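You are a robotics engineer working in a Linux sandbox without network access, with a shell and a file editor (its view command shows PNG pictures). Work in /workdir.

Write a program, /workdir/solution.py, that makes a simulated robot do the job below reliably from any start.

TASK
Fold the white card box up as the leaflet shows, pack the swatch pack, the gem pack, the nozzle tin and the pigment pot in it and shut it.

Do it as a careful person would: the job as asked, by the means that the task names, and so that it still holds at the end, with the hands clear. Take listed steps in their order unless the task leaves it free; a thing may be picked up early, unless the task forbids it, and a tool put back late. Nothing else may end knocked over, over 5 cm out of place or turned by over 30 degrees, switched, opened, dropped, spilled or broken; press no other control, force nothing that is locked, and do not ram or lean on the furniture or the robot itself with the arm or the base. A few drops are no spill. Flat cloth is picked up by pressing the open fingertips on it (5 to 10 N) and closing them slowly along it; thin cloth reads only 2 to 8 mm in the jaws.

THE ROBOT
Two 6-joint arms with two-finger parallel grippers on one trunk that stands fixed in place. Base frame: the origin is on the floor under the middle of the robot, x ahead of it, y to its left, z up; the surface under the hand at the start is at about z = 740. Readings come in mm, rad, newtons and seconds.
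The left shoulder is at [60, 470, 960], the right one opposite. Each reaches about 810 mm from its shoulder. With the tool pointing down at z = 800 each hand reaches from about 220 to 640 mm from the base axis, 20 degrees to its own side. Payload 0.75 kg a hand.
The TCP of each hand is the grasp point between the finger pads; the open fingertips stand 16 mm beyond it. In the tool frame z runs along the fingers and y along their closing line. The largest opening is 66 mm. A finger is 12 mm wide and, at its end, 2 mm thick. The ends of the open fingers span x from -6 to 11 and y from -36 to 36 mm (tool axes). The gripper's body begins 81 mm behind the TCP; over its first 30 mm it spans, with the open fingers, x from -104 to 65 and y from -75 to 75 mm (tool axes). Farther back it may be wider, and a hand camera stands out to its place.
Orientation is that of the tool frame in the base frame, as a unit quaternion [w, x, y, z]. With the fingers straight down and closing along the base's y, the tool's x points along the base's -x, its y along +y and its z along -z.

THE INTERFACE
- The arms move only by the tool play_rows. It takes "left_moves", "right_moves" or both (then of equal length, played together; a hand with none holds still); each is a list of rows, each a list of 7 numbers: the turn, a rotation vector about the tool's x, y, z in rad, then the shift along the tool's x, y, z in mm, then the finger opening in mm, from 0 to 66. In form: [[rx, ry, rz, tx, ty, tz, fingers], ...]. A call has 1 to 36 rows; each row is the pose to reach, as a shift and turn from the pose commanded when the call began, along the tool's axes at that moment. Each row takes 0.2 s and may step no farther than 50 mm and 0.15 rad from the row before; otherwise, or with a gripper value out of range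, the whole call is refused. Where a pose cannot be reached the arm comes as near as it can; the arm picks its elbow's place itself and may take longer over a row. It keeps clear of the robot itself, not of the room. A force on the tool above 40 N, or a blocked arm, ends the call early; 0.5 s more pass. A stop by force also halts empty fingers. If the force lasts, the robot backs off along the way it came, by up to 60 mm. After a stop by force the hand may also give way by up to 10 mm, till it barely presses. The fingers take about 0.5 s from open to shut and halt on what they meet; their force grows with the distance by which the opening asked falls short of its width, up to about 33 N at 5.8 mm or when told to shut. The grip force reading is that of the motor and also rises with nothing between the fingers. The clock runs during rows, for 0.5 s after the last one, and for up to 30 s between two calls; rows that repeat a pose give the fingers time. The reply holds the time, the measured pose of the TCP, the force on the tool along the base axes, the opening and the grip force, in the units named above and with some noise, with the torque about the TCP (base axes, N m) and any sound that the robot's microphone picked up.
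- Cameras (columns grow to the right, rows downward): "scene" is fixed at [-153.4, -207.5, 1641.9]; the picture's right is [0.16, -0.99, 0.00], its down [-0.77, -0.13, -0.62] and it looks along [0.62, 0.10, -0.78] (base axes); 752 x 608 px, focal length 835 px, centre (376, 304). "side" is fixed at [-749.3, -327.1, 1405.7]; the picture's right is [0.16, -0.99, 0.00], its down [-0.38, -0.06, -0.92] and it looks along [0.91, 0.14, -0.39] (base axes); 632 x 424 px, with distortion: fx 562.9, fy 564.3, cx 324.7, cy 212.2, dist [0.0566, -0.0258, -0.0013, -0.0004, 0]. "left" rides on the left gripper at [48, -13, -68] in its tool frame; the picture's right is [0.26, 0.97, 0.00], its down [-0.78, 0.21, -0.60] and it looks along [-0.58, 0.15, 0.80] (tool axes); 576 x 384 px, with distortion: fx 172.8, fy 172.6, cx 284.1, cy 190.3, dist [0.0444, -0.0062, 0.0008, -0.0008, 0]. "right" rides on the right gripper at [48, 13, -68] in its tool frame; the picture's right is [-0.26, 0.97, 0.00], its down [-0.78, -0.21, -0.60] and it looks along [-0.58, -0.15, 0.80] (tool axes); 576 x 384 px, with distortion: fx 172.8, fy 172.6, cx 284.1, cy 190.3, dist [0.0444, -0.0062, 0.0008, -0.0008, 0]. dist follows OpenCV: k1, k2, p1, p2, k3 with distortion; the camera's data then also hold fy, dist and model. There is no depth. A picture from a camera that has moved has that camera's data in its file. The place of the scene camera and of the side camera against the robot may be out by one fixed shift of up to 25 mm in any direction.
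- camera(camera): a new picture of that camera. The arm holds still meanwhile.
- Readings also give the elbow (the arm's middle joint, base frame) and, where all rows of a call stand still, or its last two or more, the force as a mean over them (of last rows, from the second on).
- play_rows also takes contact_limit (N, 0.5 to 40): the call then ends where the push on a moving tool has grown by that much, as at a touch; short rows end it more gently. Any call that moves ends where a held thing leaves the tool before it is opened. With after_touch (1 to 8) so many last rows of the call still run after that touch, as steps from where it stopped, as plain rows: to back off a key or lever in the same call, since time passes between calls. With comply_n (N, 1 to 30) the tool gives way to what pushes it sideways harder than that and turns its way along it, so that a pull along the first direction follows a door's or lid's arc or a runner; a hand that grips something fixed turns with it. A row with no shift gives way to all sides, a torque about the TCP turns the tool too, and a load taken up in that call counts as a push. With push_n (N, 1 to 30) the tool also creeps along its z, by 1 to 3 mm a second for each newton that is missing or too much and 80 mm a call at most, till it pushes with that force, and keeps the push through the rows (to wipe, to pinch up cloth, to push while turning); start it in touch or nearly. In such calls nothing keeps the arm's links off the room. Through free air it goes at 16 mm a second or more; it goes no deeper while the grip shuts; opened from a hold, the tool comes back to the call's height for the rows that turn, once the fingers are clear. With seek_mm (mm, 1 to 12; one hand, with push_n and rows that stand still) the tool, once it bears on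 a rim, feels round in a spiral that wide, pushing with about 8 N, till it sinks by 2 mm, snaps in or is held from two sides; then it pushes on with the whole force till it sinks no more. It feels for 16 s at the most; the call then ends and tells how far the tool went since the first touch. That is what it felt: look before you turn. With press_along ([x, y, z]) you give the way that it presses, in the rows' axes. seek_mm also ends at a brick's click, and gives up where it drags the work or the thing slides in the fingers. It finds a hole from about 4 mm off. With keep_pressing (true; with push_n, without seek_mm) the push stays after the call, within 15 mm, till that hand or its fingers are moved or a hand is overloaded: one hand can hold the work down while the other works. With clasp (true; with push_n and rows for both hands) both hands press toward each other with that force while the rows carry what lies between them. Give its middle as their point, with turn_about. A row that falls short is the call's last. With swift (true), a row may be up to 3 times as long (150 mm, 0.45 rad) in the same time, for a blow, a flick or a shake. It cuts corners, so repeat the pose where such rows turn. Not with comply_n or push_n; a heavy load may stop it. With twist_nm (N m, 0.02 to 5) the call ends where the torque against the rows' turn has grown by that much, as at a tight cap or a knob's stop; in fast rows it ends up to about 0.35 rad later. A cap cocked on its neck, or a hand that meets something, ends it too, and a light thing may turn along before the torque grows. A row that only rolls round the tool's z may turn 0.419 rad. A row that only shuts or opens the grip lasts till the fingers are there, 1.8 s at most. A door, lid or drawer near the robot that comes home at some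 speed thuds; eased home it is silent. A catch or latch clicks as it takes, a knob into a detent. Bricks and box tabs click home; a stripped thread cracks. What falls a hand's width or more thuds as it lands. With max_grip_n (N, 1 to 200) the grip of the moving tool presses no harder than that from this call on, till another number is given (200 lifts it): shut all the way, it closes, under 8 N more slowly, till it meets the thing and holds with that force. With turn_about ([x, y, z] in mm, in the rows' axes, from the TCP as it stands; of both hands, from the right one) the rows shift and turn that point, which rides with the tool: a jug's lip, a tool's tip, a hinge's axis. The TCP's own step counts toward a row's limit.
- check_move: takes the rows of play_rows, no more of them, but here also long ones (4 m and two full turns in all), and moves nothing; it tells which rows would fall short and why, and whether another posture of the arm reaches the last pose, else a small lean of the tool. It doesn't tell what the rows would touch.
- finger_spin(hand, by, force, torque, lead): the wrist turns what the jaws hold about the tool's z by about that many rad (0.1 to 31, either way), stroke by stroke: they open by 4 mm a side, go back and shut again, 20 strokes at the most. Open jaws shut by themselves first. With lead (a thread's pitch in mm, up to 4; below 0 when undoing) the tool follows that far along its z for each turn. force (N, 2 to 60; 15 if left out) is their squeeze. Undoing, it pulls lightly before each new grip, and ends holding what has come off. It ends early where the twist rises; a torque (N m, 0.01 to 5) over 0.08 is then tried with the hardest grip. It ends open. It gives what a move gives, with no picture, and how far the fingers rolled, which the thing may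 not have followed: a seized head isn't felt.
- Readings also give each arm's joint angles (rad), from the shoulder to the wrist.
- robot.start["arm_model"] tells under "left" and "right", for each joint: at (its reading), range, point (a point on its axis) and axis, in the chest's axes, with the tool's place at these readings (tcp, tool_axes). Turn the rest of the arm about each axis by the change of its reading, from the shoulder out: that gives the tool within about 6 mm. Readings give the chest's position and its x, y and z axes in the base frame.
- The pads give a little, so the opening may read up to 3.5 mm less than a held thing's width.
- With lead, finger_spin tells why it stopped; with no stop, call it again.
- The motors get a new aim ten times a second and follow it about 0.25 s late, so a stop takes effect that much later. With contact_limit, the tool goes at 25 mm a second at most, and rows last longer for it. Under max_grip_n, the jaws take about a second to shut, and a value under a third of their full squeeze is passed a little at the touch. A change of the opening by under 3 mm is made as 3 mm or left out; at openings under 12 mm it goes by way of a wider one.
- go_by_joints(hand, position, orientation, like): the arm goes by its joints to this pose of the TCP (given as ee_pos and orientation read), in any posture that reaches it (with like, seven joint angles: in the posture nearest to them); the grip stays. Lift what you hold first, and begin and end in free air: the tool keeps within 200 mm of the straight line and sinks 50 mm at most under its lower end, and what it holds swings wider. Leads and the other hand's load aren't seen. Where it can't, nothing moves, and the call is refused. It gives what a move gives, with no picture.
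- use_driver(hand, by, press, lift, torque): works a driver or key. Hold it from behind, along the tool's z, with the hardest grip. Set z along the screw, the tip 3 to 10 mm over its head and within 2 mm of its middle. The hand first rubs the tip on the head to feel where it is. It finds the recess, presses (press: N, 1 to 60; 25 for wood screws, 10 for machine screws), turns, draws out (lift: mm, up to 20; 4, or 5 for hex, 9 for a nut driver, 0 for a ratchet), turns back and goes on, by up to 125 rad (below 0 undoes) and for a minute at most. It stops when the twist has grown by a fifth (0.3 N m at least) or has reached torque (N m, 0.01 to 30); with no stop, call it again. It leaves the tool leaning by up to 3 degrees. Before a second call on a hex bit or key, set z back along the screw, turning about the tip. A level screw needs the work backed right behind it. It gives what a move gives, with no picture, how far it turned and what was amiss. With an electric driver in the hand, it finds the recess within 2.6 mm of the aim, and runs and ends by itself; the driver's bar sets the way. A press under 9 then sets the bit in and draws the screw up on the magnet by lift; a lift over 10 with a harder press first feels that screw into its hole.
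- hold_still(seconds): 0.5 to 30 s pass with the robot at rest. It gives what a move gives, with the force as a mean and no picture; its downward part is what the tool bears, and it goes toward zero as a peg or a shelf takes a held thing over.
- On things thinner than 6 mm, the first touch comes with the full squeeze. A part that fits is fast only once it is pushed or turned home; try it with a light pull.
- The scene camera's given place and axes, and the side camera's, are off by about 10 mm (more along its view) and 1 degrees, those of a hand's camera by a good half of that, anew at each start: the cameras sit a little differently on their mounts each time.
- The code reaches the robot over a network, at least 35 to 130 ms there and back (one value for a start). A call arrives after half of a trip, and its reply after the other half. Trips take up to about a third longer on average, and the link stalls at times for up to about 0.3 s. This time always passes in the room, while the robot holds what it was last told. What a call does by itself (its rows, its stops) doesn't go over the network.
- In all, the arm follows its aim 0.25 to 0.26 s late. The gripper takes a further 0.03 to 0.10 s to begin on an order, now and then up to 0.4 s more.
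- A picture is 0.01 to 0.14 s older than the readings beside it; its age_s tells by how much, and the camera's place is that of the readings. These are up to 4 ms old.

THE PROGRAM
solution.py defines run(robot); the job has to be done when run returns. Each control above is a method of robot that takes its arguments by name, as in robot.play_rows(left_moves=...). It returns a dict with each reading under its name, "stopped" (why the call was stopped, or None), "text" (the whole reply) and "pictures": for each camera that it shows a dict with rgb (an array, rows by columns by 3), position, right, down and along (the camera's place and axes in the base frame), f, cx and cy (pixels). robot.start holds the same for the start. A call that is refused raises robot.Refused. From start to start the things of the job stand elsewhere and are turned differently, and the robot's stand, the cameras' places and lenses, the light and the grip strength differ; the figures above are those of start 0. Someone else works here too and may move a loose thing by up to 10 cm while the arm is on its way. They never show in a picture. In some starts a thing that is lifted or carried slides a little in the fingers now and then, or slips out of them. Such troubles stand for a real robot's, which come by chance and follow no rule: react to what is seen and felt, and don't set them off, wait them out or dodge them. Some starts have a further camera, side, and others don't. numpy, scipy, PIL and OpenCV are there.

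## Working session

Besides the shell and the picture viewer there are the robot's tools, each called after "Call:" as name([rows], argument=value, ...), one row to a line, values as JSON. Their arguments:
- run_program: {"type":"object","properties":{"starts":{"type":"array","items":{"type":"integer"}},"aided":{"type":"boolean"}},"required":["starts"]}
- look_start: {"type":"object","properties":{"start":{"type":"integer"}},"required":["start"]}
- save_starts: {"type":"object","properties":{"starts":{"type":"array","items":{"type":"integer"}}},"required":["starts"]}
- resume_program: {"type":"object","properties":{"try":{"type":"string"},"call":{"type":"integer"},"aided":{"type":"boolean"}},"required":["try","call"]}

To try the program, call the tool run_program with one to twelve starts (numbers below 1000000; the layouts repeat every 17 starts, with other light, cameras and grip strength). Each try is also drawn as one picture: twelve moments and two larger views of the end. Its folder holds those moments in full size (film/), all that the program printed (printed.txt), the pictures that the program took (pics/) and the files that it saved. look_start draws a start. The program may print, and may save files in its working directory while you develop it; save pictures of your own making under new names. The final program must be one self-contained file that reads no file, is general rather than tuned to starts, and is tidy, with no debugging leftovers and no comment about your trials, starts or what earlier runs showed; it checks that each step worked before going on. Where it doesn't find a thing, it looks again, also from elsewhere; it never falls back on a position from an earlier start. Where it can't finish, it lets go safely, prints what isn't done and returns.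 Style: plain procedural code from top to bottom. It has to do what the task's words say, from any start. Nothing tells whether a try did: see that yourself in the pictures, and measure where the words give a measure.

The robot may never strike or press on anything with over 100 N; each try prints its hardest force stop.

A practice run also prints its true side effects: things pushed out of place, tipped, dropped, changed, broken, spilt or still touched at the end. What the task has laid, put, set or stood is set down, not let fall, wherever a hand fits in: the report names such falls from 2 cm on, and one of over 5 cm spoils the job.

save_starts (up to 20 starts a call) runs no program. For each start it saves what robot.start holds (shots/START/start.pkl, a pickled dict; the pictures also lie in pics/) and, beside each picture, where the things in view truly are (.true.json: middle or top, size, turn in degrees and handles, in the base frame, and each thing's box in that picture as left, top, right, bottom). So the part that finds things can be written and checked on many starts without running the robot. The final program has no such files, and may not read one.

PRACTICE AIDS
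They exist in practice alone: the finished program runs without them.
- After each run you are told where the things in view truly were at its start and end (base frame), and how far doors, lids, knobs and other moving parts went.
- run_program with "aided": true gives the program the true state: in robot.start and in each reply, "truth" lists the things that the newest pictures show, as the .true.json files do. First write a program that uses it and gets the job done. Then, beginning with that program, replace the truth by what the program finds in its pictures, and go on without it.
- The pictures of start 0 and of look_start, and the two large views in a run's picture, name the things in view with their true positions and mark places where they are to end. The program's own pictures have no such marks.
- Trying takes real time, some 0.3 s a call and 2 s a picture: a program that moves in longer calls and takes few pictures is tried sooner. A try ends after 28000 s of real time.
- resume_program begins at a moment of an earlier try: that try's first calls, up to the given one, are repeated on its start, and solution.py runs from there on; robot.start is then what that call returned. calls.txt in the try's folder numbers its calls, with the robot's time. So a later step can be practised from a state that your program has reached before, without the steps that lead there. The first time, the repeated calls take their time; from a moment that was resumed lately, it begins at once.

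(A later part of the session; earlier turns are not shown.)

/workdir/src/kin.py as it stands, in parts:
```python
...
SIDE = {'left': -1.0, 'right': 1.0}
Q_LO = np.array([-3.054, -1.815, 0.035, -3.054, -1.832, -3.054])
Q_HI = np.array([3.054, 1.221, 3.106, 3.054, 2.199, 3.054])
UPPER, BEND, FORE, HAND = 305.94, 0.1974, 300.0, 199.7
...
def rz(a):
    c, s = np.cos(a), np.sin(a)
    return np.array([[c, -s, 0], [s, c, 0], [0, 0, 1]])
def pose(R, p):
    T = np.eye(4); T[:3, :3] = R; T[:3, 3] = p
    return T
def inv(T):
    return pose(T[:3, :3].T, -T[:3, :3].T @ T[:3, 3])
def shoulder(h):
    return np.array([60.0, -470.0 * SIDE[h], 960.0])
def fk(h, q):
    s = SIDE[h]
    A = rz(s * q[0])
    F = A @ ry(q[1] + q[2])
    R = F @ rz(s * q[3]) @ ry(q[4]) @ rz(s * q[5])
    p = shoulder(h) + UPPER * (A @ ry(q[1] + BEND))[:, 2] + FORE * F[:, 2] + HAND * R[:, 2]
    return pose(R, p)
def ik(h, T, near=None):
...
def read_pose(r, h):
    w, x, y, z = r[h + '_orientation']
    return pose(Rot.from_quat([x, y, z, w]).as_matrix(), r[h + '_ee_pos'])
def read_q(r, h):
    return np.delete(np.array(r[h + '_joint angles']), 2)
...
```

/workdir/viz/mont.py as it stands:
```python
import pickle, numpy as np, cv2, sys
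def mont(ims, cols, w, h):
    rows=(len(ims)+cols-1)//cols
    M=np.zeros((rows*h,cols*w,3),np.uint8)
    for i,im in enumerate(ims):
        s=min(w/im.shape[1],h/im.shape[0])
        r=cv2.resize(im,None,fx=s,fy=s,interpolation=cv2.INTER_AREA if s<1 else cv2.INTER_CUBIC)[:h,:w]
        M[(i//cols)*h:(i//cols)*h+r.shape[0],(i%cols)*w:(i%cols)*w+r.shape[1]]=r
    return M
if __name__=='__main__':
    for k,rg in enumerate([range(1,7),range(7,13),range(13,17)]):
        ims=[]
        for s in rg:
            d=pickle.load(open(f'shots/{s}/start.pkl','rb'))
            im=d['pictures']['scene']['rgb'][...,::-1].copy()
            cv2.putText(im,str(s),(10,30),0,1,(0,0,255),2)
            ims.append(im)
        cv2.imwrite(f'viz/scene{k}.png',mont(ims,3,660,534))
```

View /workdir/runs/005_start0/film.png

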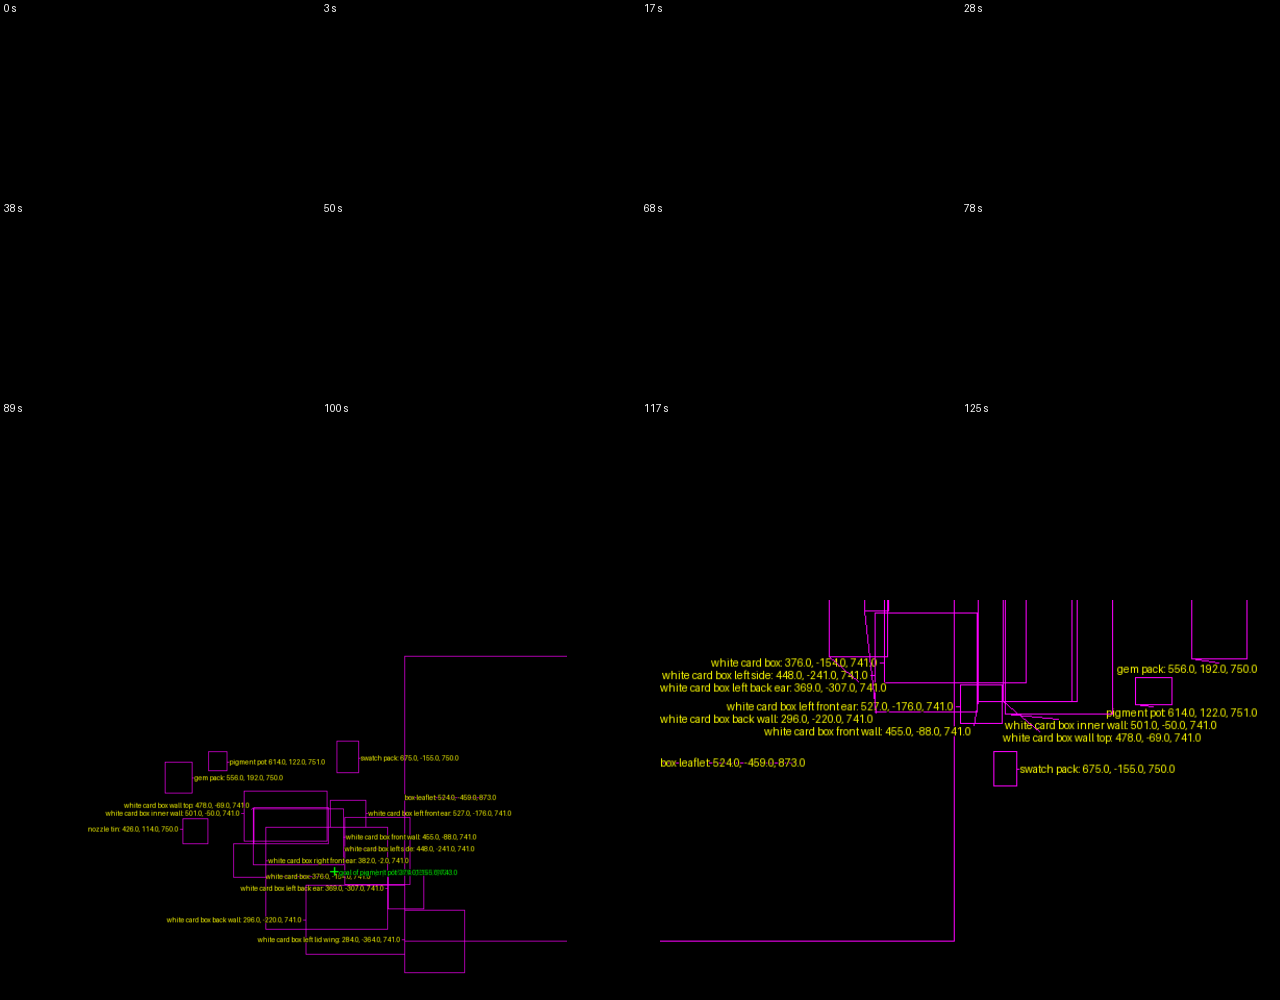

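```bash
cd /workdir; cat > viz/common.py <<'E'
import sys,pickle,json,numpy as np,cv2
sys.path.insert(0,'/workdir/src'); sys.path.insert(0,'/workdir/viz')
from kin import *
from mont import mont
np.set_printoptions(precision=2,suppress=True,linewidth=200)
def shot(s):
    d=pickle.load(open(f'/workdir/shots/{s}/start.pkl','rb')); th={}
    for c in d['pictures']:
        for t in json.load(open(f'/workdir/shots/{s}/pics/000_{c}.true.json'))['things']: th[t['name']]=t
    b=th['white card box']
    return d,th,pose(rz(np.radians(b['yaw']-90)),[*b['centre'][:2],740])
def loadpic(path):
    p=json.load(open(path+'.json')); p['rgb']=cv2.imread(path+'.png')[...,::-1].copy(); return p
def campose(p):
    R=np.array([p['right'],p['down'],p['along']]).T
    u,_,v=np.linalg.svd(R); return pose(u@v,p['position'])
def proj(p,C,X):
    X=np.asarray(X,float); c=(X-C[:3,3])@C[:3,:3]; z=np.maximum(c[...,2],1e-3)
    x,y=c[...,0]/z,c[...,1]/z
    if p.get('dist') is not None:
        k1,k2,p1,p2,k3=p['dist']; r2=np.minimum(x*x+y*y,6); g=1+r2*(k1+r2*(k2+r2*k3))
        x,y=x*g+2*p1*x*y+p2*(r2+2*x*x),y*g+p1*(r2+2*y*y)+2*p2*x*y
    return np.stack([p['f']*x+p['cx'],p.get('fy',p['f'])*y+p['cy']],-1)
def rectify(p,C,B,ur,vr,sc,z=3):
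    U,V=np.meshgrid(np.arange(ur[0],ur[1],1/sc),np.arange(vr[1],vr[0],-1/sc))
    X=np.stack([U,V,U*0+z],-1)@B[:3,:3].T+B[:3,3]
    m=proj(p,C,X).astype(np.float32)
    return cv2.remap(p['rgb'],m[...,0],m[...,1],cv2.INTER_CUBIC)
E
cat > viz/t.py <<'E'
from common import *
import glob
ims=[]
for f in sorted(glob.glob('/workdir/runs/005_start0/pics/*_scene.png')): ims.append(cv2.imread(f).astype(float).mean(2))
a=np.mean(ims,0); b=cv2.GaussianBlur(a,(0,0),12); print(len(ims),a.mean(),a.std(),b.min(),b.max(), 'expected sd',a.std()/(2*np.sqrt(np.pi)*12),'sd',b.std())
print([np.unique(cv2.imread(f)) for f in glob.glob('/workdir/runs/005_start0/film/0[15]*')])
d,th,B=shot(8); p=d['pictures']['scene']
im=rectify(p,campose(p),B,(-360,220),(-170,170),3)[...,::-1].copy()
for u in range(-350,220,50): cv2.line(im,((u+360)*3,0),((u+360)*3,15),(0,0,255)); cv2.putText(im,str(u),((u+360)*3,30),0,.5,(0,0,255))
for v in range(-150,170,50): cv2.line(im,(0,(170-v)*3),(15,(170-v)*3),(0,0,255)); cv2.putText(im,str(v),(15,(170-v)*3),0,.5,(0,0,255))
cv2.imwrite('/workdir/viz/a.png',im)
E
python3 viz/t.py
```

```text
5 0.7504145378406122 0.45768250372126484 0.6520601529115817 0.8269326414649315 expected sd 0.010759154215483117 sd 0.020088266655525332
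[array([0], dtype=uint8), array([0], dtype=uint8)]
```

View /workdir/viz/a.png

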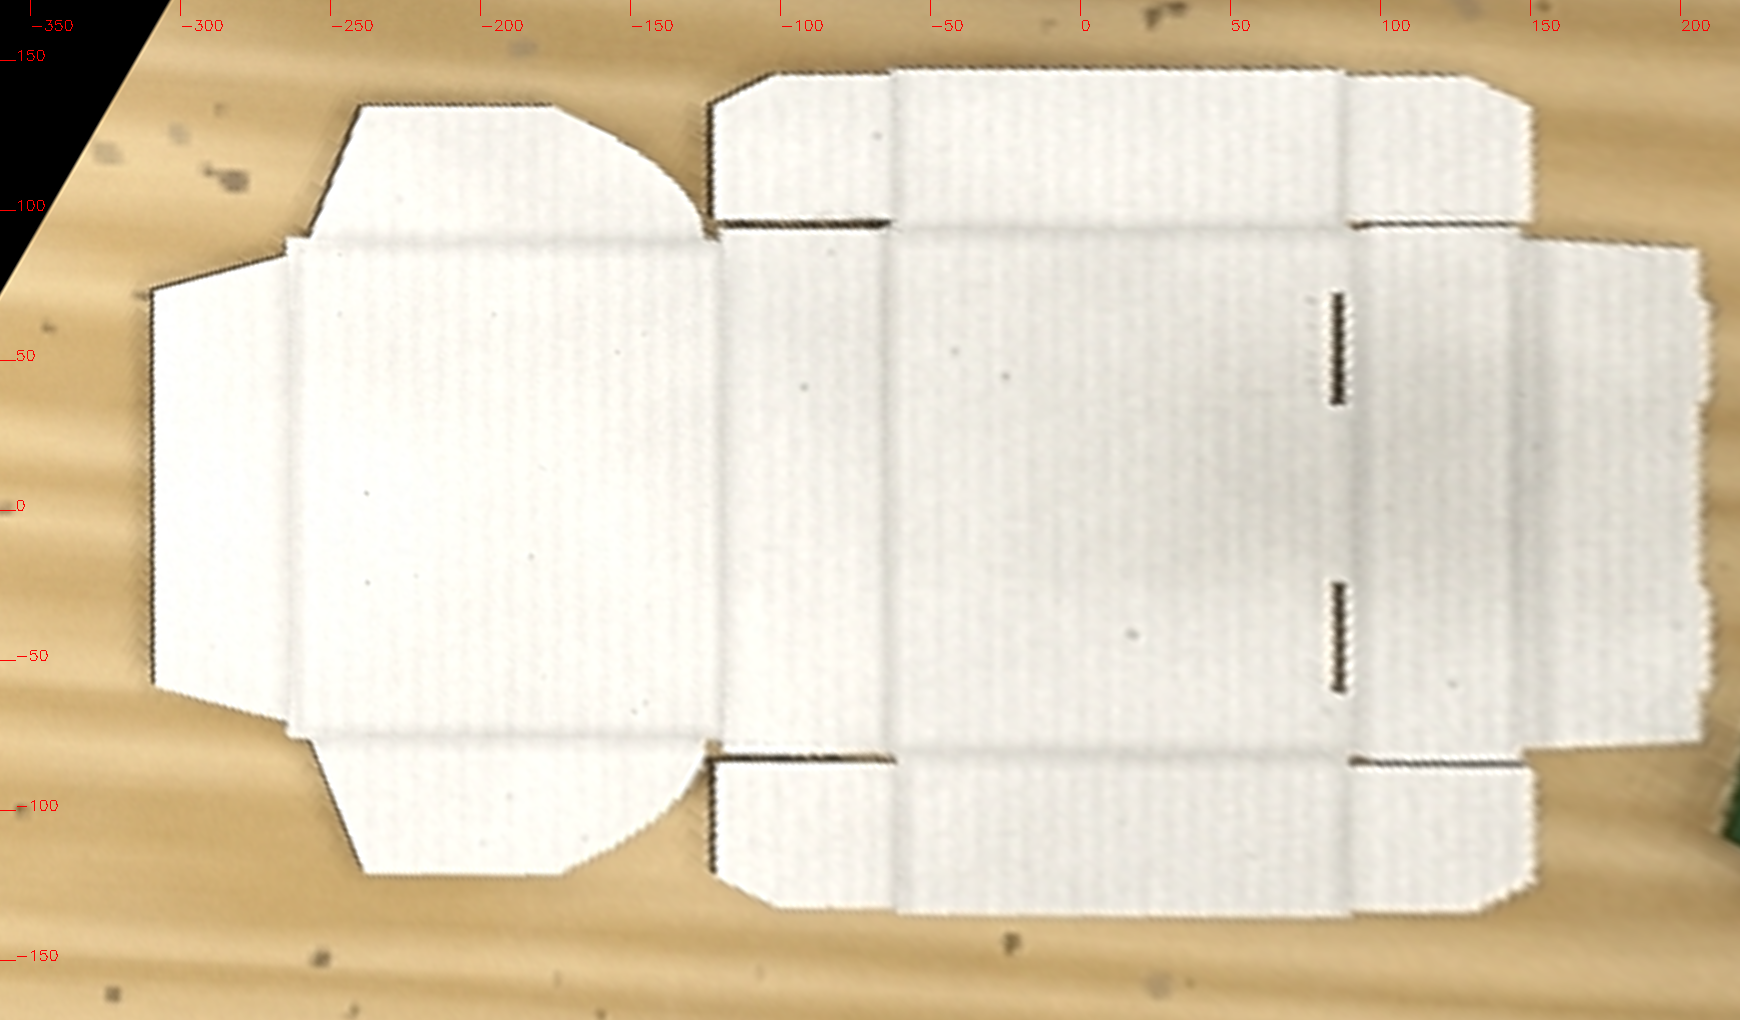

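```bash
cd /workdir; cat > viz/t.py <<'E'
from common import *
import collections
A=collections.defaultdict(list)
for s in list(range(35)):
    d,th,B=shot(s)
    b=th['white card box']
    for k,t in th.items():
        if 'pivot' in t:
            f=lambda x:(inv(B)@np.r_[x,1])[:2]
            A[k].append(np.r_[f(t['pivot']),f(t['centre']),f(t['handles'][0]) if 'handles' in t else [0,0]])
        if 'leaflet' in k: print(s,t, (inv(B)@np.r_[t['centre'],1]), t['yaw']-b['yaw'])
for k,v in A.items(): print(k[15:].ljust(18),len(v),np.mean(v,0))
E
python3 viz/t.py
cat > src/exp2.py <<'E'
import pickle, time
def tool(p, zdir, xhint):
    z=np.array(zdir,float); z/=np.linalg.norm(z)
    x=np.array(xhint,float); x-=z*(x@z); x/=np.linalg.norm(x)
    return pose(np.array([x,np.cross(z,x),z]).T,p)
def run(robot):
    log=[]
    s=robot.start
    cmd={h:read_pose(s,h) for h in SIDE}; qq={h:read_q(s,h) for h in SIDE}
    b=[t for t in s['truth'] if t['name']=='white card box'][0]
    B=pose(rz(np.radians(b['yaw']-90)),[*b['centre'][:2],740])
    def goq(h,q,g=66):
        q0=qq[h]; n=int(max(np.abs(q-q0).sum()/0.14,np.linalg.norm(fk(h,q)[:3,3]-cmd[h][:3,3])/35))+1
        for a in range(0,n,34):
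            rows=[]
            for i in list(range(a+1,min(n,a+34)+1))+[min(n,a+34)]:
                T=fk(h,q0+(q-q0)*i/n); D=inv(cmd[h])@T
                rows.append([*Rot.from_matrix(D[:3,:3]).as_rotvec(),*D[:3,3],g])
            r=robot.play_rows(**{h+'_moves':rows}); cmd[h]=T
            if r['stopped']: print(r['stopped'])
        qq[h]=q
        return r
    def snap(h,r,tag):
        c=robot.camera(camera=h)
        log.append(dict(h=h,tag=tag,q=qq[h].copy(),r={k:v for k,v in r.items() if k not in('pictures','truth')},pic=c['pictures'][h],B=B))
    rng=np.random.default_rng(1)
    park=np.array([-0.3,-0.2,1.7,0,1.5,0])
    for h in SIDE:
        o='left' if h=='right' else 'right'
        r=goq(h,park)
    for h in SIDE:
        k=0
        while k<24:
            p=(B@np.array([rng.uniform(-200 if h=='right' else -80,150),rng.uniform(-80,130),rng.uniform(60,200),1]))[:3]
            d=p-shoulder(h); d[2]=0; d/=np.linalg.norm(d)
            z=np.array([0,0,-1])+d*rng.uniform(-0.2,0.8)+np.cross([0,0,1],d)*rng.uniform(-.6,.6)
            T=tool(p,z,rz(rng.uniform(-2.3,2.3))@-d); q=ik(h,T)
            if q is None or (q<Q_LO+.1).any() or (q>Q_HI-.1).any() or q[4]<0.3: continue
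            w=p-HAND*T[:3,2]
            if max(p[0],w[0])>470 or min(p[0],w[0])<250: continue
            up=qq[h].copy()
            snap(h,goq(h,q,66 if k%4 else (0,20,40)[k//4%3]),k); k+=1
        goq(h,park)
    pickle.dump(log,open('log.pkl','wb'))
E
cat src/kin.py src/exp2.py > solution.py
```

```text
12 {'name': 'box leaflet', 'centre': [501.0, -502.0, 873.0], 'size': [420.0, 193.0, 265.0], 'yaw': -149.0, 'tilt': 0, 'foot_top_z': [740.0, 1005.0], 'box': [314, -6, 529, 141]} [  96.88 -275.76  133.      1.  ] -267.0
21 {'name': 'box leaflet', 'centre': [579.0, -480.0, 873.0], 'size': [420.0, 193.0, 265.0], 'yaw': -134.0, 'tilt': 0, 'foot_top_z': [740.0, 1005.0], 'box': [465, 90, 651, 370]} [-231.42 -335.66  133.      1.  ] -301.0
27 {'name': 'box leaflet', 'centre': [488.0, -539.0, 873.0], 'size': [420.0, 193.0, 265.0], 'yaw': -127.0, 'tilt': 0, 'foot_top_z': [740.0, 1005.0], 'box': [252, -4, 435, 167]} [  53.39 -405.04  133.      1.  ] -238.0
29 {'name': 'box leaflet', 'centre': [501.0, -502.0, 873.0], 'size': [420.0, 193.0, 265.0], 'yaw': -149.0, 'tilt': 0, 'foot_top_z': [740.0, 1005.0], 'box': [321, 271, 452, 428]} [  96.88 -275.76  133.      1.  ] -267.0
31 {'name': 'box leaflet', 'centre': [544.0, -399.0, 873.0], 'size': [420.0, 193.0, 265.0], 'yaw': -137.0, 'tilt': 0, 'foot_top_z': [740.0, 1005.0], 'box': [429, 134, 560, 356]} [-235.33 -251.52  133.      1.  ] -306.0
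right front ear    32 [ 73.   113.77 102.38 112.98 125.06 108.76]
right side         34 [ -0.18  86.35  -0.17 113.15   0.     0.  ]
right back ear     29 [ -73.37  113.47 -102.75  112.77 -125.36  108.59]
back wall          35 [ -76.75   -0.11 -103.37   -0.16    0.      0.  ]
front wall         35 [ 76.59   0.04 103.23  -0.1    0.     0.  ]
inner wall         31 [136.27  -0.11 162.52  -0.04 180.66  -0.  ]
wall top           35 [129.47  -0.01 133.11   0.09   0.     0.  ]
left side          34 [  -0.1   -86.62   -0.16 -113.06    0.      0.  ]
left back ear      26 [ -73.16 -114.02 -102.5  -113.11 -125.13 -102.71]
left front ear     30 [  73.22 -113.91  102.37 -113.15  125.06 -102.47]
right lid wing     10 [-201.72   81.74 -204.76  101.95 -217.5   118.52]
lid                10 [-129.77   -0.45 -201.44   -0.44    0.      0.  ]
left lid wing      3 [-201.44  -82.27 -204.21 -102.32 -216.85 -119.41]
```

Call:
run_program(starts=[13,30,8], aided=true)

```text
start 13: the program ran to its end; ended at 327 s after 112 calls; force stops 0; side effects: none; picture: runs/006_start13/film.png
truly, at the start (base frame, mm): white card box middle [418.0, -43.0, 741.0], turned -179.0 degrees; swatch pack middle [376.0, 310.0, 750.0], turned -46.0 degrees; white card box inside top [418.0, -45.0, 743.0], turned -179.0 degrees; gem pack middle [572.0, 283.0, 750.0], turned 88.0 degrees; nozzle tin middle [460.0, 364.0, 750.0], turned -5.0 degrees; pigment pot middle [583.0, 115.0, 751.0], turned -2.0 degrees; white card box right side middle [305.0, -45.0, 741.0], turned to -0.0 degrees (shut 90.0, open 0.0); white card box right front ear middle [304.0, 58.0, 741.0], turned to -0.0 degrees (shut 90.0, open 0.0); white card box right back ear middle [307.0, -148.0, 741.0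], turned to 0.0 degrees (shut 90.0, open 0.0); white card box front wall middle [417.0, 60.0, 741.0], turned to -0.0 degrees (shut 90.0, open 0.0); white card box wall top middle [416.0, 90.0, 741.0], turned to -0.0 degrees (shut 90.0, open 0.0); white card box inner wall middle [416.0, 119.0, 741.0], turned to -0.0 degrees (shut 90.0, open 0.0); white card box back wall middle [420.0, -147.0, 741.0], turned to -0.0 degrees (shut 90.0, open 0.0); white card box right lid wing middle [319.0, -249.0, 741.0], turned to 0.0 degrees (shut 90.0, open 0.0); white card box left side middle [531.0, -42.0, 741.0], turned to -0.0 degrees (shut 90.0, open 0.0); white card box left front ear middle [530.0, 61.0, 741.0], turned to -0.0 degrees (shut 90.0, open 0.0)
truly, at the end (base frame, mm): white card box middle [399.0, -24.0, 742.0], turned -178.0 degrees; swatch pack middle [376.0, 310.0, 750.0], turned -46.0 degrees; white card box inside top [399.0, -25.0, 743.0], turned -178.0 degrees; gem pack middle [572.0, 283.0, 750.0], turned 88.0 degrees; nozzle tin middle [460.0, 364.0, 750.0], turned -5.0 degrees; pigment pot middle [583.0, 115.0, 751.0], turned -2.0 degrees; white card box lid flap middle [411.0, -318.0, 741.0], turned to 0.0 degrees (shut 90.0, open 0.0)
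truly, parts that move: white card box right side turns from 90 (shut) to 0 (open) degrees: -0 at the start, -0 to -0 on the way, 0 at the end; white card box right front ear turns from 90 (shut) to 0 (open) degrees: -0 at the start, -0 to -0 on the way, 0 at the end; white card box right back ear turns from 90 (shut) to 0 (open) degrees: 0 at the start, 0 to 0 on the way, 0 at the end; white card box front wall turns from 90 (shut) to 0 (open) degrees: -0 at the start, -0 to -0 on the way, 0 at the end; white card box wall top turns from 90 (shut) to 0 (open) degrees: -0 at the start, -0 to -0 on the way, -0 at the end; white card box inner wall turns from 90 (shut) to 0 (open) degrees: -0 at the start, -0 to -0 on the way, -0 at the end; white card box back wall turns from 90 (shut) to 0 (open) degrees: -0 at the start, -0 to -0 on the way, -0 at the end; white card box right lid wing turns from 90 (shut) to 0 (open) degrees: 0 at the start, 0 to 0 on the way, 0 at the end

start 30: the program ran to its end; ended at 329 s after 112 calls; force stops 0; side effects: none; picture: runs/006_start30/film.png
truly, at the start (base frame, mm): white card box middle [418.0, -43.0, 741.0], turned -179.0 degrees; swatch pack middle [376.0, 310.0, 750.0], turned -46.0 degrees; white card box inside top [418.0, -45.0, 743.0], turned -179.0 degrees; gem pack middle [572.0, 283.0, 750.0], turned 88.0 degrees; nozzle tin middle [460.0, 364.0, 750.0], turned -5.0 degrees; pigment pot middle [583.0, 115.0, 751.0], turned -2.0 degrees; white card box right side middle [305.0, -45.0, 741.0], turned to -0.0 degrees (shut 90.0, open 0.0); white card box right front ear middle [304.0, 58.0, 741.0], turned to -0.0 degrees (shut 90.0, open 0.0); white card box right back ear middle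 [307.0, -148.0, 741.0], turned to 0.0 degrees (shut 90.0, open 0.0); white card box front wall middle [417.0, 60.0, 741.0], turned to -0.0 degrees (shut 90.0, open 0.0); white card box wall top middle [416.0, 90.0, 741.0], turned to -0.0 degrees (shut 90.0, open 0.0); white card box back wall middle [420.0, -147.0, 741.0], turned to -0.0 degrees (shut 90.0, open 0.0); white card box inner wall middle [416.0, 119.0, 741.0], turned to -0.0 degrees (shut 90.0, open 0.0); white card box right lid wing middle [319.0, -249.0, 741.0], turned to 0.0 degrees (shut 90.0, open 0.0); white card box left side middle [531.0, -42.0, 741.0], turned to -0.0 degrees (shut 90.0, open 0.0); white card box lid middle [421.0, -245.0, 741.0], turned to 0.0 degrees (shut 90.0, open 0.0)
truly, at the end (base frame, mm): white card box middle [397.0, -23.0, 742.0], turned -178.0 degrees; swatch pack middle [376.0, 310.0, 750.0], turned -46.0 degrees; white card box inside top [397.0, -25.0, 743.0], turned -178.0 degrees; gem pack middle [572.0, 283.0, 750.0], turned 88.0 degrees; nozzle tin middle [460.0, 364.0, 750.0], turned -5.0 degrees; pigment pot middle [583.0, 115.0, 751.0], turned -2.0 degrees; white card box lid flap middle [409.0, -317.0, 741.0], turned to 0.0 degrees (shut 90.0, open 0.0)
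truly, parts that move: white card box right side turns from 90 (shut) to 0 (open) degrees: -0 at the start, -0 to -0 on the way, 0 at the end; white card box right front ear turns from 90 (shut) to 0 (open) degrees: -0 at the start, -0 to -0 on the way, 0 at the end; white card box right back ear turns from 90 (shut) to 0 (open) degrees: 0 at the start, 0 to 0 on the way, 0 at the end; white card box front wall turns from 90 (shut) to 0 (open) degrees: -0 at the start, -0 to -0 on the way, 0 at the end; white card box wall top turns from 90 (shut) to 0 (open) degrees: -0 at the start, -0 to -0 on the way, -0 at the end; white card box back wall turns from 90 (shut) to 0 (open) degrees: -0 at the start, -0 to -0 on the way, -0 at the end; white card box inner wall turns from 90 (shut) to 0 (open) degrees: -0 at the start, -0 to -0 on the way, -0 at the end; white card box right lid wing turns from 90 (shut) to 0 (open) degrees: 0 at the start, 0 to 0 on the way, 0 at the end

start 8: the program ran to its end; ended at 328 s after 115 calls; force stops 0; side effects: none; picture: runs/006_start8/film.png
truly, at the start (base frame, mm): white card box middle [451.0, -26.0, 741.0], turned -178.0 degrees; swatch pack middle [340.0, 253.0, 750.0], turned -175.0 degrees; white card box inside top [451.0, -28.0, 743.0], turned -178.0 degrees; gem pack middle [545.0, 210.0, 750.0], turned -103.0 degrees; nozzle tin middle [527.0, 305.0, 750.0], turned 120.0 degrees; pigment pot middle [620.0, 288.0, 751.0], turned -149.0 degrees; white card box right side middle [338.0, -31.0, 741.0], turned to -0.0 degrees (shut 90.0, open 0.0); white card box right back ear middle [343.0, -133.0, 741.0], turned to 0.0 degrees (shut 90.0, open 0.0); white card box right front ear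 middle [334.0, 72.0, 741.0], turned to -0.0 degrees (shut 90.0, open 0.0); white card box back wall middle [456.0, -129.0, 741.0], turned to -0.0 degrees (shut 90.0, open 0.0); white card box front wall middle [447.0, 77.0, 741.0], turned to -0.0 degrees (shut 90.0, open 0.0); white card box wall top middle [446.0, 107.0, 741.0], turned to -0.0 degrees (shut 90.0, open 0.0); white card box inner wall middle [445.0, 137.0, 741.0], turned to -0.0 degrees (shut 90.0, open 0.0); white card box right lid wing middle [358.0, -234.0, 741.0], turned to 0.0 degrees (shut 90.0, open 0.0); white card box left side middle [564.0, -21.0, 741.0], turned to -0.0 degrees (shut 90.0, open 0.0); white card box lid middle [460.0, -227.0, 741.0], turned to 0.0 degrees (shut 90.0, open 0.0)
truly, at the end (base frame, mm): white card box middle [430.0, -7.0, 742.0], turned -176.0 degrees; swatch pack middle [340.0, 253.0, 750.0], turned -175.0 degrees; white card box inside top [430.0, -9.0, 743.0], turned -176.0 degrees; gem pack middle [545.0, 210.0, 750.0], turned -103.0 degrees; nozzle tin middle [527.0, 305.0, 750.0], turned 120.0 degrees; pigment pot middle [620.0, 288.0, 751.0], turned -149.0 degrees; white card box lid flap middle [451.0, -301.0, 741.0], turned to 0.0 degrees (shut 90.0, open 0.0)
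truly, parts that move: white card box right side turns from 90 (shut) to 0 (open) degrees: -0 at the start, -0 to -0 on the way, 0 at the end; white card box right back ear turns from 90 (shut) to 0 (open) degrees: 0 at the start, 0 to 0 on the way, 0 at the end; white card box right front ear turns from 90 (shut) to 0 (open) degrees: -0 at the start, -0 to -0 on the way, 0 at the end; white card box back wall turns from 90 (shut) to 0 (open) degrees: -0 at the start, -0 to -0 on the way, -0 at the end; white card box front wall turns from 90 (shut) to 0 (open) degrees: -0 at the start, -0 to -0 on the way, 0 at the end; white card box wall top turns from 90 (shut) to 0 (open) degrees: -0 at the start, -0 to -0 on the way, -0 at the end; white card box inner wall turns from 90 (shut) to 0 (open) degrees: -0 at the start, -0 to -0 on the way, -0 at the end; white card box right lid wing turns from 90 (shut) to 0 (open) degrees: 0 at the start, 0 to 0 on the way, 0 at the end
```

```bash
cd /workdir; cat > viz/flat.py <<'E'
from common import *
from scipy.ndimage import map_coordinates
HALF=np.array([(185.7,0),(185.7,29),(189,31),(189,60),(185.7,62),(185.7,79.5),(136.3,82),(131,83),(129.5,86),None,
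 (131.8,88.5),(131.8,126),(112,137.5),(73.2,138),(73.2,139.5),(-73.2,139.5),(-73.2,138),(-112,137.5),(-131.8,126),(-131.8,88.5),None,
 (-135,83),(-137,91),(-146,103),(-160,113),(-185,126),(-248,126),(-264,83),(-271,82.5),(-272,77),(-315.5,66),(-315.5,0)],object)
def segs(H=HALF):
    S=[]
    for a,b in zip(H[:-1],H[1:]):
        if a is None or b is None: continue
        S.append((a,b)); S.append(((b[0],-b[1]),(a[0],-a[1])))
    return np.array(S,float)
def samples(S,step=4):
    P=[];N=[];I=[]
    for i,(a,b) in enumerate(S):
        L=np.linalg.norm(b-a)
        if L<8: continue
        t=(b-a)/L
        for s in np.arange(2.5,L-2,step): P.append([*(a+t*s),3]); N.append([t[1],-t[0],0]); I.append(i)
    return np.array(P),np.array(N),np.array(I)
def feats(p):
    a=cv2.GaussianBlur(p['rgb'].astype(np.float32),(0,0),0.6)
    return a[...,2],(a[...,0]-a[...,2])/(a.sum(2)+15),a.max(2)
def dpose(x): return pose(Rot.from_rotvec(x[:3]).as_matrix(),x[3:])
def measure(p,F,C,P,N,w):
    x=proj(p,C,P); t=proj(p,C,P+np.cross([0,0,1],N)*.5)-x; n=np.stack([t[:,1],-t[:,0]],1); n/=np.linalg.norm(n,axis=1,keepdims=True)+1e-9
    n*=np.sign(((proj(p,C,P+N*.5)-x)*n).sum(1))[:,None]
    s=np.arange(-w-4,w+4.01,0.5); X=x[:,None]+s[None,:,None]*n[:,None]
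    b,c,v=[map_coordinates(f,[X[...,1]-.5,X[...,0]-.5],order=1,cval=np.nan) for f in F]
    g=(b[:,6:-10]-b[:,10:-6])/(b[:,6:-10]+20)
    ok=(c[:,:-16]<c[:,16:]-0.05)&(c[:,:-16]<0.12)&(v[:,16:]>0.45*v[:,:-16])&(v[:,:-16]>70)
    ga=np.nan_to_num(b[:,6:-10]-b[:,10:-6])
    sc=np.where(ok&(g>0.12),ga,0)*np.exp(-0.5*(s[8:-8]/w)**2); k=np.clip(sc.argmax(1),1,sc.shape[1]-2); i=np.arange(len(k))
    a0,a1,a2=ga[i,k-1],ga[i,k],ga[i,k+1]
    off=s[8:-8][k]+0.5*np.clip(0.5*(a0-a2)/(a0-2*a1+a2-1e-6),-1,1)
    good=(sc[i,k]>0)&(((P-C[:3,3])@C[:3,2])>15)&(np.hypot(*(x-[p['cx'],p['cy']]).T)<500)
    return x+off[:,None]*n,n,good
def fit(p,C0,S=None,ws=(30,20,12,8,5,3,3),sig=(.08,20)):
    P,N,I=samples(segs() if S is None else S); F=feats(p); x=np.zeros(6)
    W=np.diag([sig[0]**-2]*3+[sig[1]**-2]*3)
    for w in ws:
        y,n,g=measure(p,F,C0@dpose(x),P,N,w)
        for it in range(4):
            f=lambda x:((proj(p,C0@dpose(x),P[g])-y[g])*n[g]).sum(1)
            r=f(x); J=np.stack([(f(x+np.eye(6)[j]*1e-4)-r)/1e-4 for j in range(6)],1)
            s=max(w/6,0.5); wt=1/(1+(r/s)**2)/s**2/4
            H=J.T@(J*wt[:,None])+W; x-=np.linalg.solve(H,J.T@(wt*r)+W@x)
    return C0@dpose(x),dict(r=r,g=g,H=H,y=y,n=n,P=P,N=N,I=I,inl=(np.abs(r)<1).sum())
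if __name__=='__main__':
  for run in ['006_start13','006_start30','006_start8']:
    L=pickle.load(open(f'/workdir/runs/{run}/log.pkl','rb')); ims=[]; out=[]
    for e in L:
        p=e['pic']; C0=inv(e['B'])@campose(p); best=None
        for sh in ([0,0,0],[-20,-20,0]):
          for a in ([0,0,0],[.06,0,0],[-.06,0,0],[0,.06,0],[0,-.06,0]):
            C,i=fit(p,pose(np.eye(3),sh)@C0@dpose(np.r_[a,0,0,0]))
            if best is None or i['inl']>best[1]['inl']: best=C,i
        C,i=best; out.append((C,i))
        D=inv(read_pose(e['r'],e['h']))@e['B']@C@inv(campose(p))@read_pose(e['r'],e['h'])
        if run.endswith('13'): print(e['h'][0],e['tag'],i['inl'],i['g'].sum(),np.median(np.abs(i['r'])).round(2),np.degrees(Rot.from_matrix(D[:3,:3]).as_rotvec()).round(1),(read_pose(e['r'],e['h'])[:3,:3]@D[:3,3]).round(1))
        im=p['rgb'][...,::-1].copy()
        for q in proj(p,C,i['P']): cv2.circle(im,tuple(np.clip(q-.5,-99,999).round().astype(int)),1,(0,0,255),-1)
        ims.append(im)
    pickle.dump(out,open(f'/workdir/runs/{run}/fit.pkl','wb'))
    if run.endswith('13'): cv2.imwrite('/workdir/viz/a.png',mont(ims[::4],4,432,288))
E
time python3 viz/flat.py
```

```text
l 0 72 72 0.11 [ 2.1 -0.1  0.8] [ 1.   1.3 -4.1]
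l 1 102 104 0.1 [ 1.5 -1.7  0.2] [3.3 1.1 4. ]
l 2 38 38 0.07 [-0.7 -0.2 -0.4] [ 3.2 -1.8 -0. ]
l 3 162 164 0.1 [ 0.3  0.4 -0. ] [ 2.4  1.  -0.8]
l 4 160 163 0.15 [ 0.8  0.1 -0.2] [5.1 2.3 1. ]
l 5 153 156 0.1 [ 1.3 -1.1 -0.5] [5.4 1.9 4. ]
l 6 87 95 0.1 [-0.8  0.8  0.6] [ 0.9  2.4 -0.8]
l 7 187 198 0.17 [ 1.1 -1.8 -0. ] [-2.1  0.6 -3.2]
l 8 130 131 0.11 [ 1.2 -0.6 -0.4] [ 2.5  2.5 -0.6]
l 9 175 177 0.2 [ 0.6 -2.  -0.1] [-1.9 -0.9 -0.8]
l 10 137 146 0.2 [ 1.4  0.5 -0.5] [-1.6 -3.1  3.3]
l 11 151 154 0.1 [ 1.2 -1.6  0.1] [-0.2 -0.6 -0.1]
l 12 98 99 0.09 [-0.5 -0.3 -1. ] [ 4.6  4.  -1.6]
l 13 121 125 0.23 [-0.5 -1.7 -0.3] [ 0.4 -0.7  2.6]
l 14 112 118 0.11 [ 0.3 -1.2 -0.9] [ 0.9  2.4 -1.8]
l 15 165 166 0.23 [ 1.2 -0.9 -0.5] [6.3 0.9 1.3]
l 16 93 97 0.19 [-0.1 -0.1 -0.6] [ 3.4  5.7 -0.5]
l 17 82 82 0.11 [-0.8  1.1 -0.7] [4.9 3.4 0. ]
l 18 150 154 0.13 [ 1.7 -1.2  0.1] [ 1.1  3.5 -3.2]
l 19 146 149 0.15 [ 0.5 -2.4  1. ] [ 25.9 -14.2   3. ]
l 20 121 121 0.22 [ 0.  -1.6  0.8] [ 16.9 -20.7  -2. ]
l 21 124 126 0.11 [ 1.8 -0.7  1.3] [ 21.3 -17.2   2. ]
l 22 165 178 0.2 [ 0.7 -1.8  1.3] [ 19.3 -17.7  -3.4]
l 23 144 144 0.15 [1.6 0.7 0.8] [ 23.1 -13.7   1.3]
r 0 158 160 0.21 [ 0.7 -0.9  1.7] [ 11.3 -21.1  -6.4]
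r 1 118 121 0.18 [-0.5  1.9  2.1] [18.  -7.  -0.1]
r 2 149 158 0.22 [2.  1.3 2.1] [ 11.7 -21.9  -4.1]
r 3 56 56 0.07 [-3.7  1.3  0.9] [28.1 -7.5  2.9]
r 4 100 100 0.1 [-2.4  1.4  1.6] [12.5 -6.3 -1.6]
r 5 124 124 0.08 [0.4 2.6 1.7] [19.3 -7.3 -3.6]
r 6 70 70 0.05 [1.8 3.1 1.8] [ 22.  -18.9  -7.3]
r 7 51 52 0.06 [ 2.3 -0.6  0.5] [ 15.2 -21.6  -4. ]
r 8 124 124 0.09 [ 0.5 -1.5  2.3] [ 5.7 -6.1 -4.7]
r 9 117 119 0.11 [ 2.1 -1.2  1.7] [ 15.3 -14.3  -0.2]
r 10 140 144 0.13 [ 1.2 -1.3  1.6] [  7.6 -17.   -5.8]
r 11 126 126 0.12 [ 0.4 -2.1  2. ] [ 7.  -8.7 -2.7]
r 12 83 83 0.18 [-4.5  1.8  1.3] [ 17.1 -11.4  -1.4]
r 13 164 165 0.14 [ 0.9 -1.2  2.1] [  6.7 -11.8  -6. ]
r 14 193 195 0.22 [ 1.3 -0.7  1.7] [ 11.8 -20.8  -5.6]
r 15 122 123 0.17 [-0.6  2.1  2. ] [20.  -7.6 -0.8]
r 16 124 124 0.22 [-0.7 -2.2  1.1] [ 10.8 -12.7  -7. ]
r 17 123 123 0.1 [-1.6  3.1  0.9] [22.4 -9.1 -4.2]
r 18 167 168 0.18 [-3.6  1.   1.4] [ 24.5 -16.2   2.3]
r 19 122 125 0.14 [-1.1 -1.2  1.6] [12.3 -9.2 -4.2]
r 20 92 92 0.09 [-2.8 -1.2  0.6] [ 5.7 -8.6 -7.6]
r 21 182 185 0.23 [-3.1 -1.2  1.5] [21.2 -3.   1.7]
r 22 108 112 0.2 [-2.8  0.4  1.9] [ 23.1 -10.1   1.5]
r 23 141 141 0.12 [-2.3 -1.8  1.5] [25.9 -8.9  5.1]
real	1m9.464s
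user	1m8.610s
sys	0m0.964s
```

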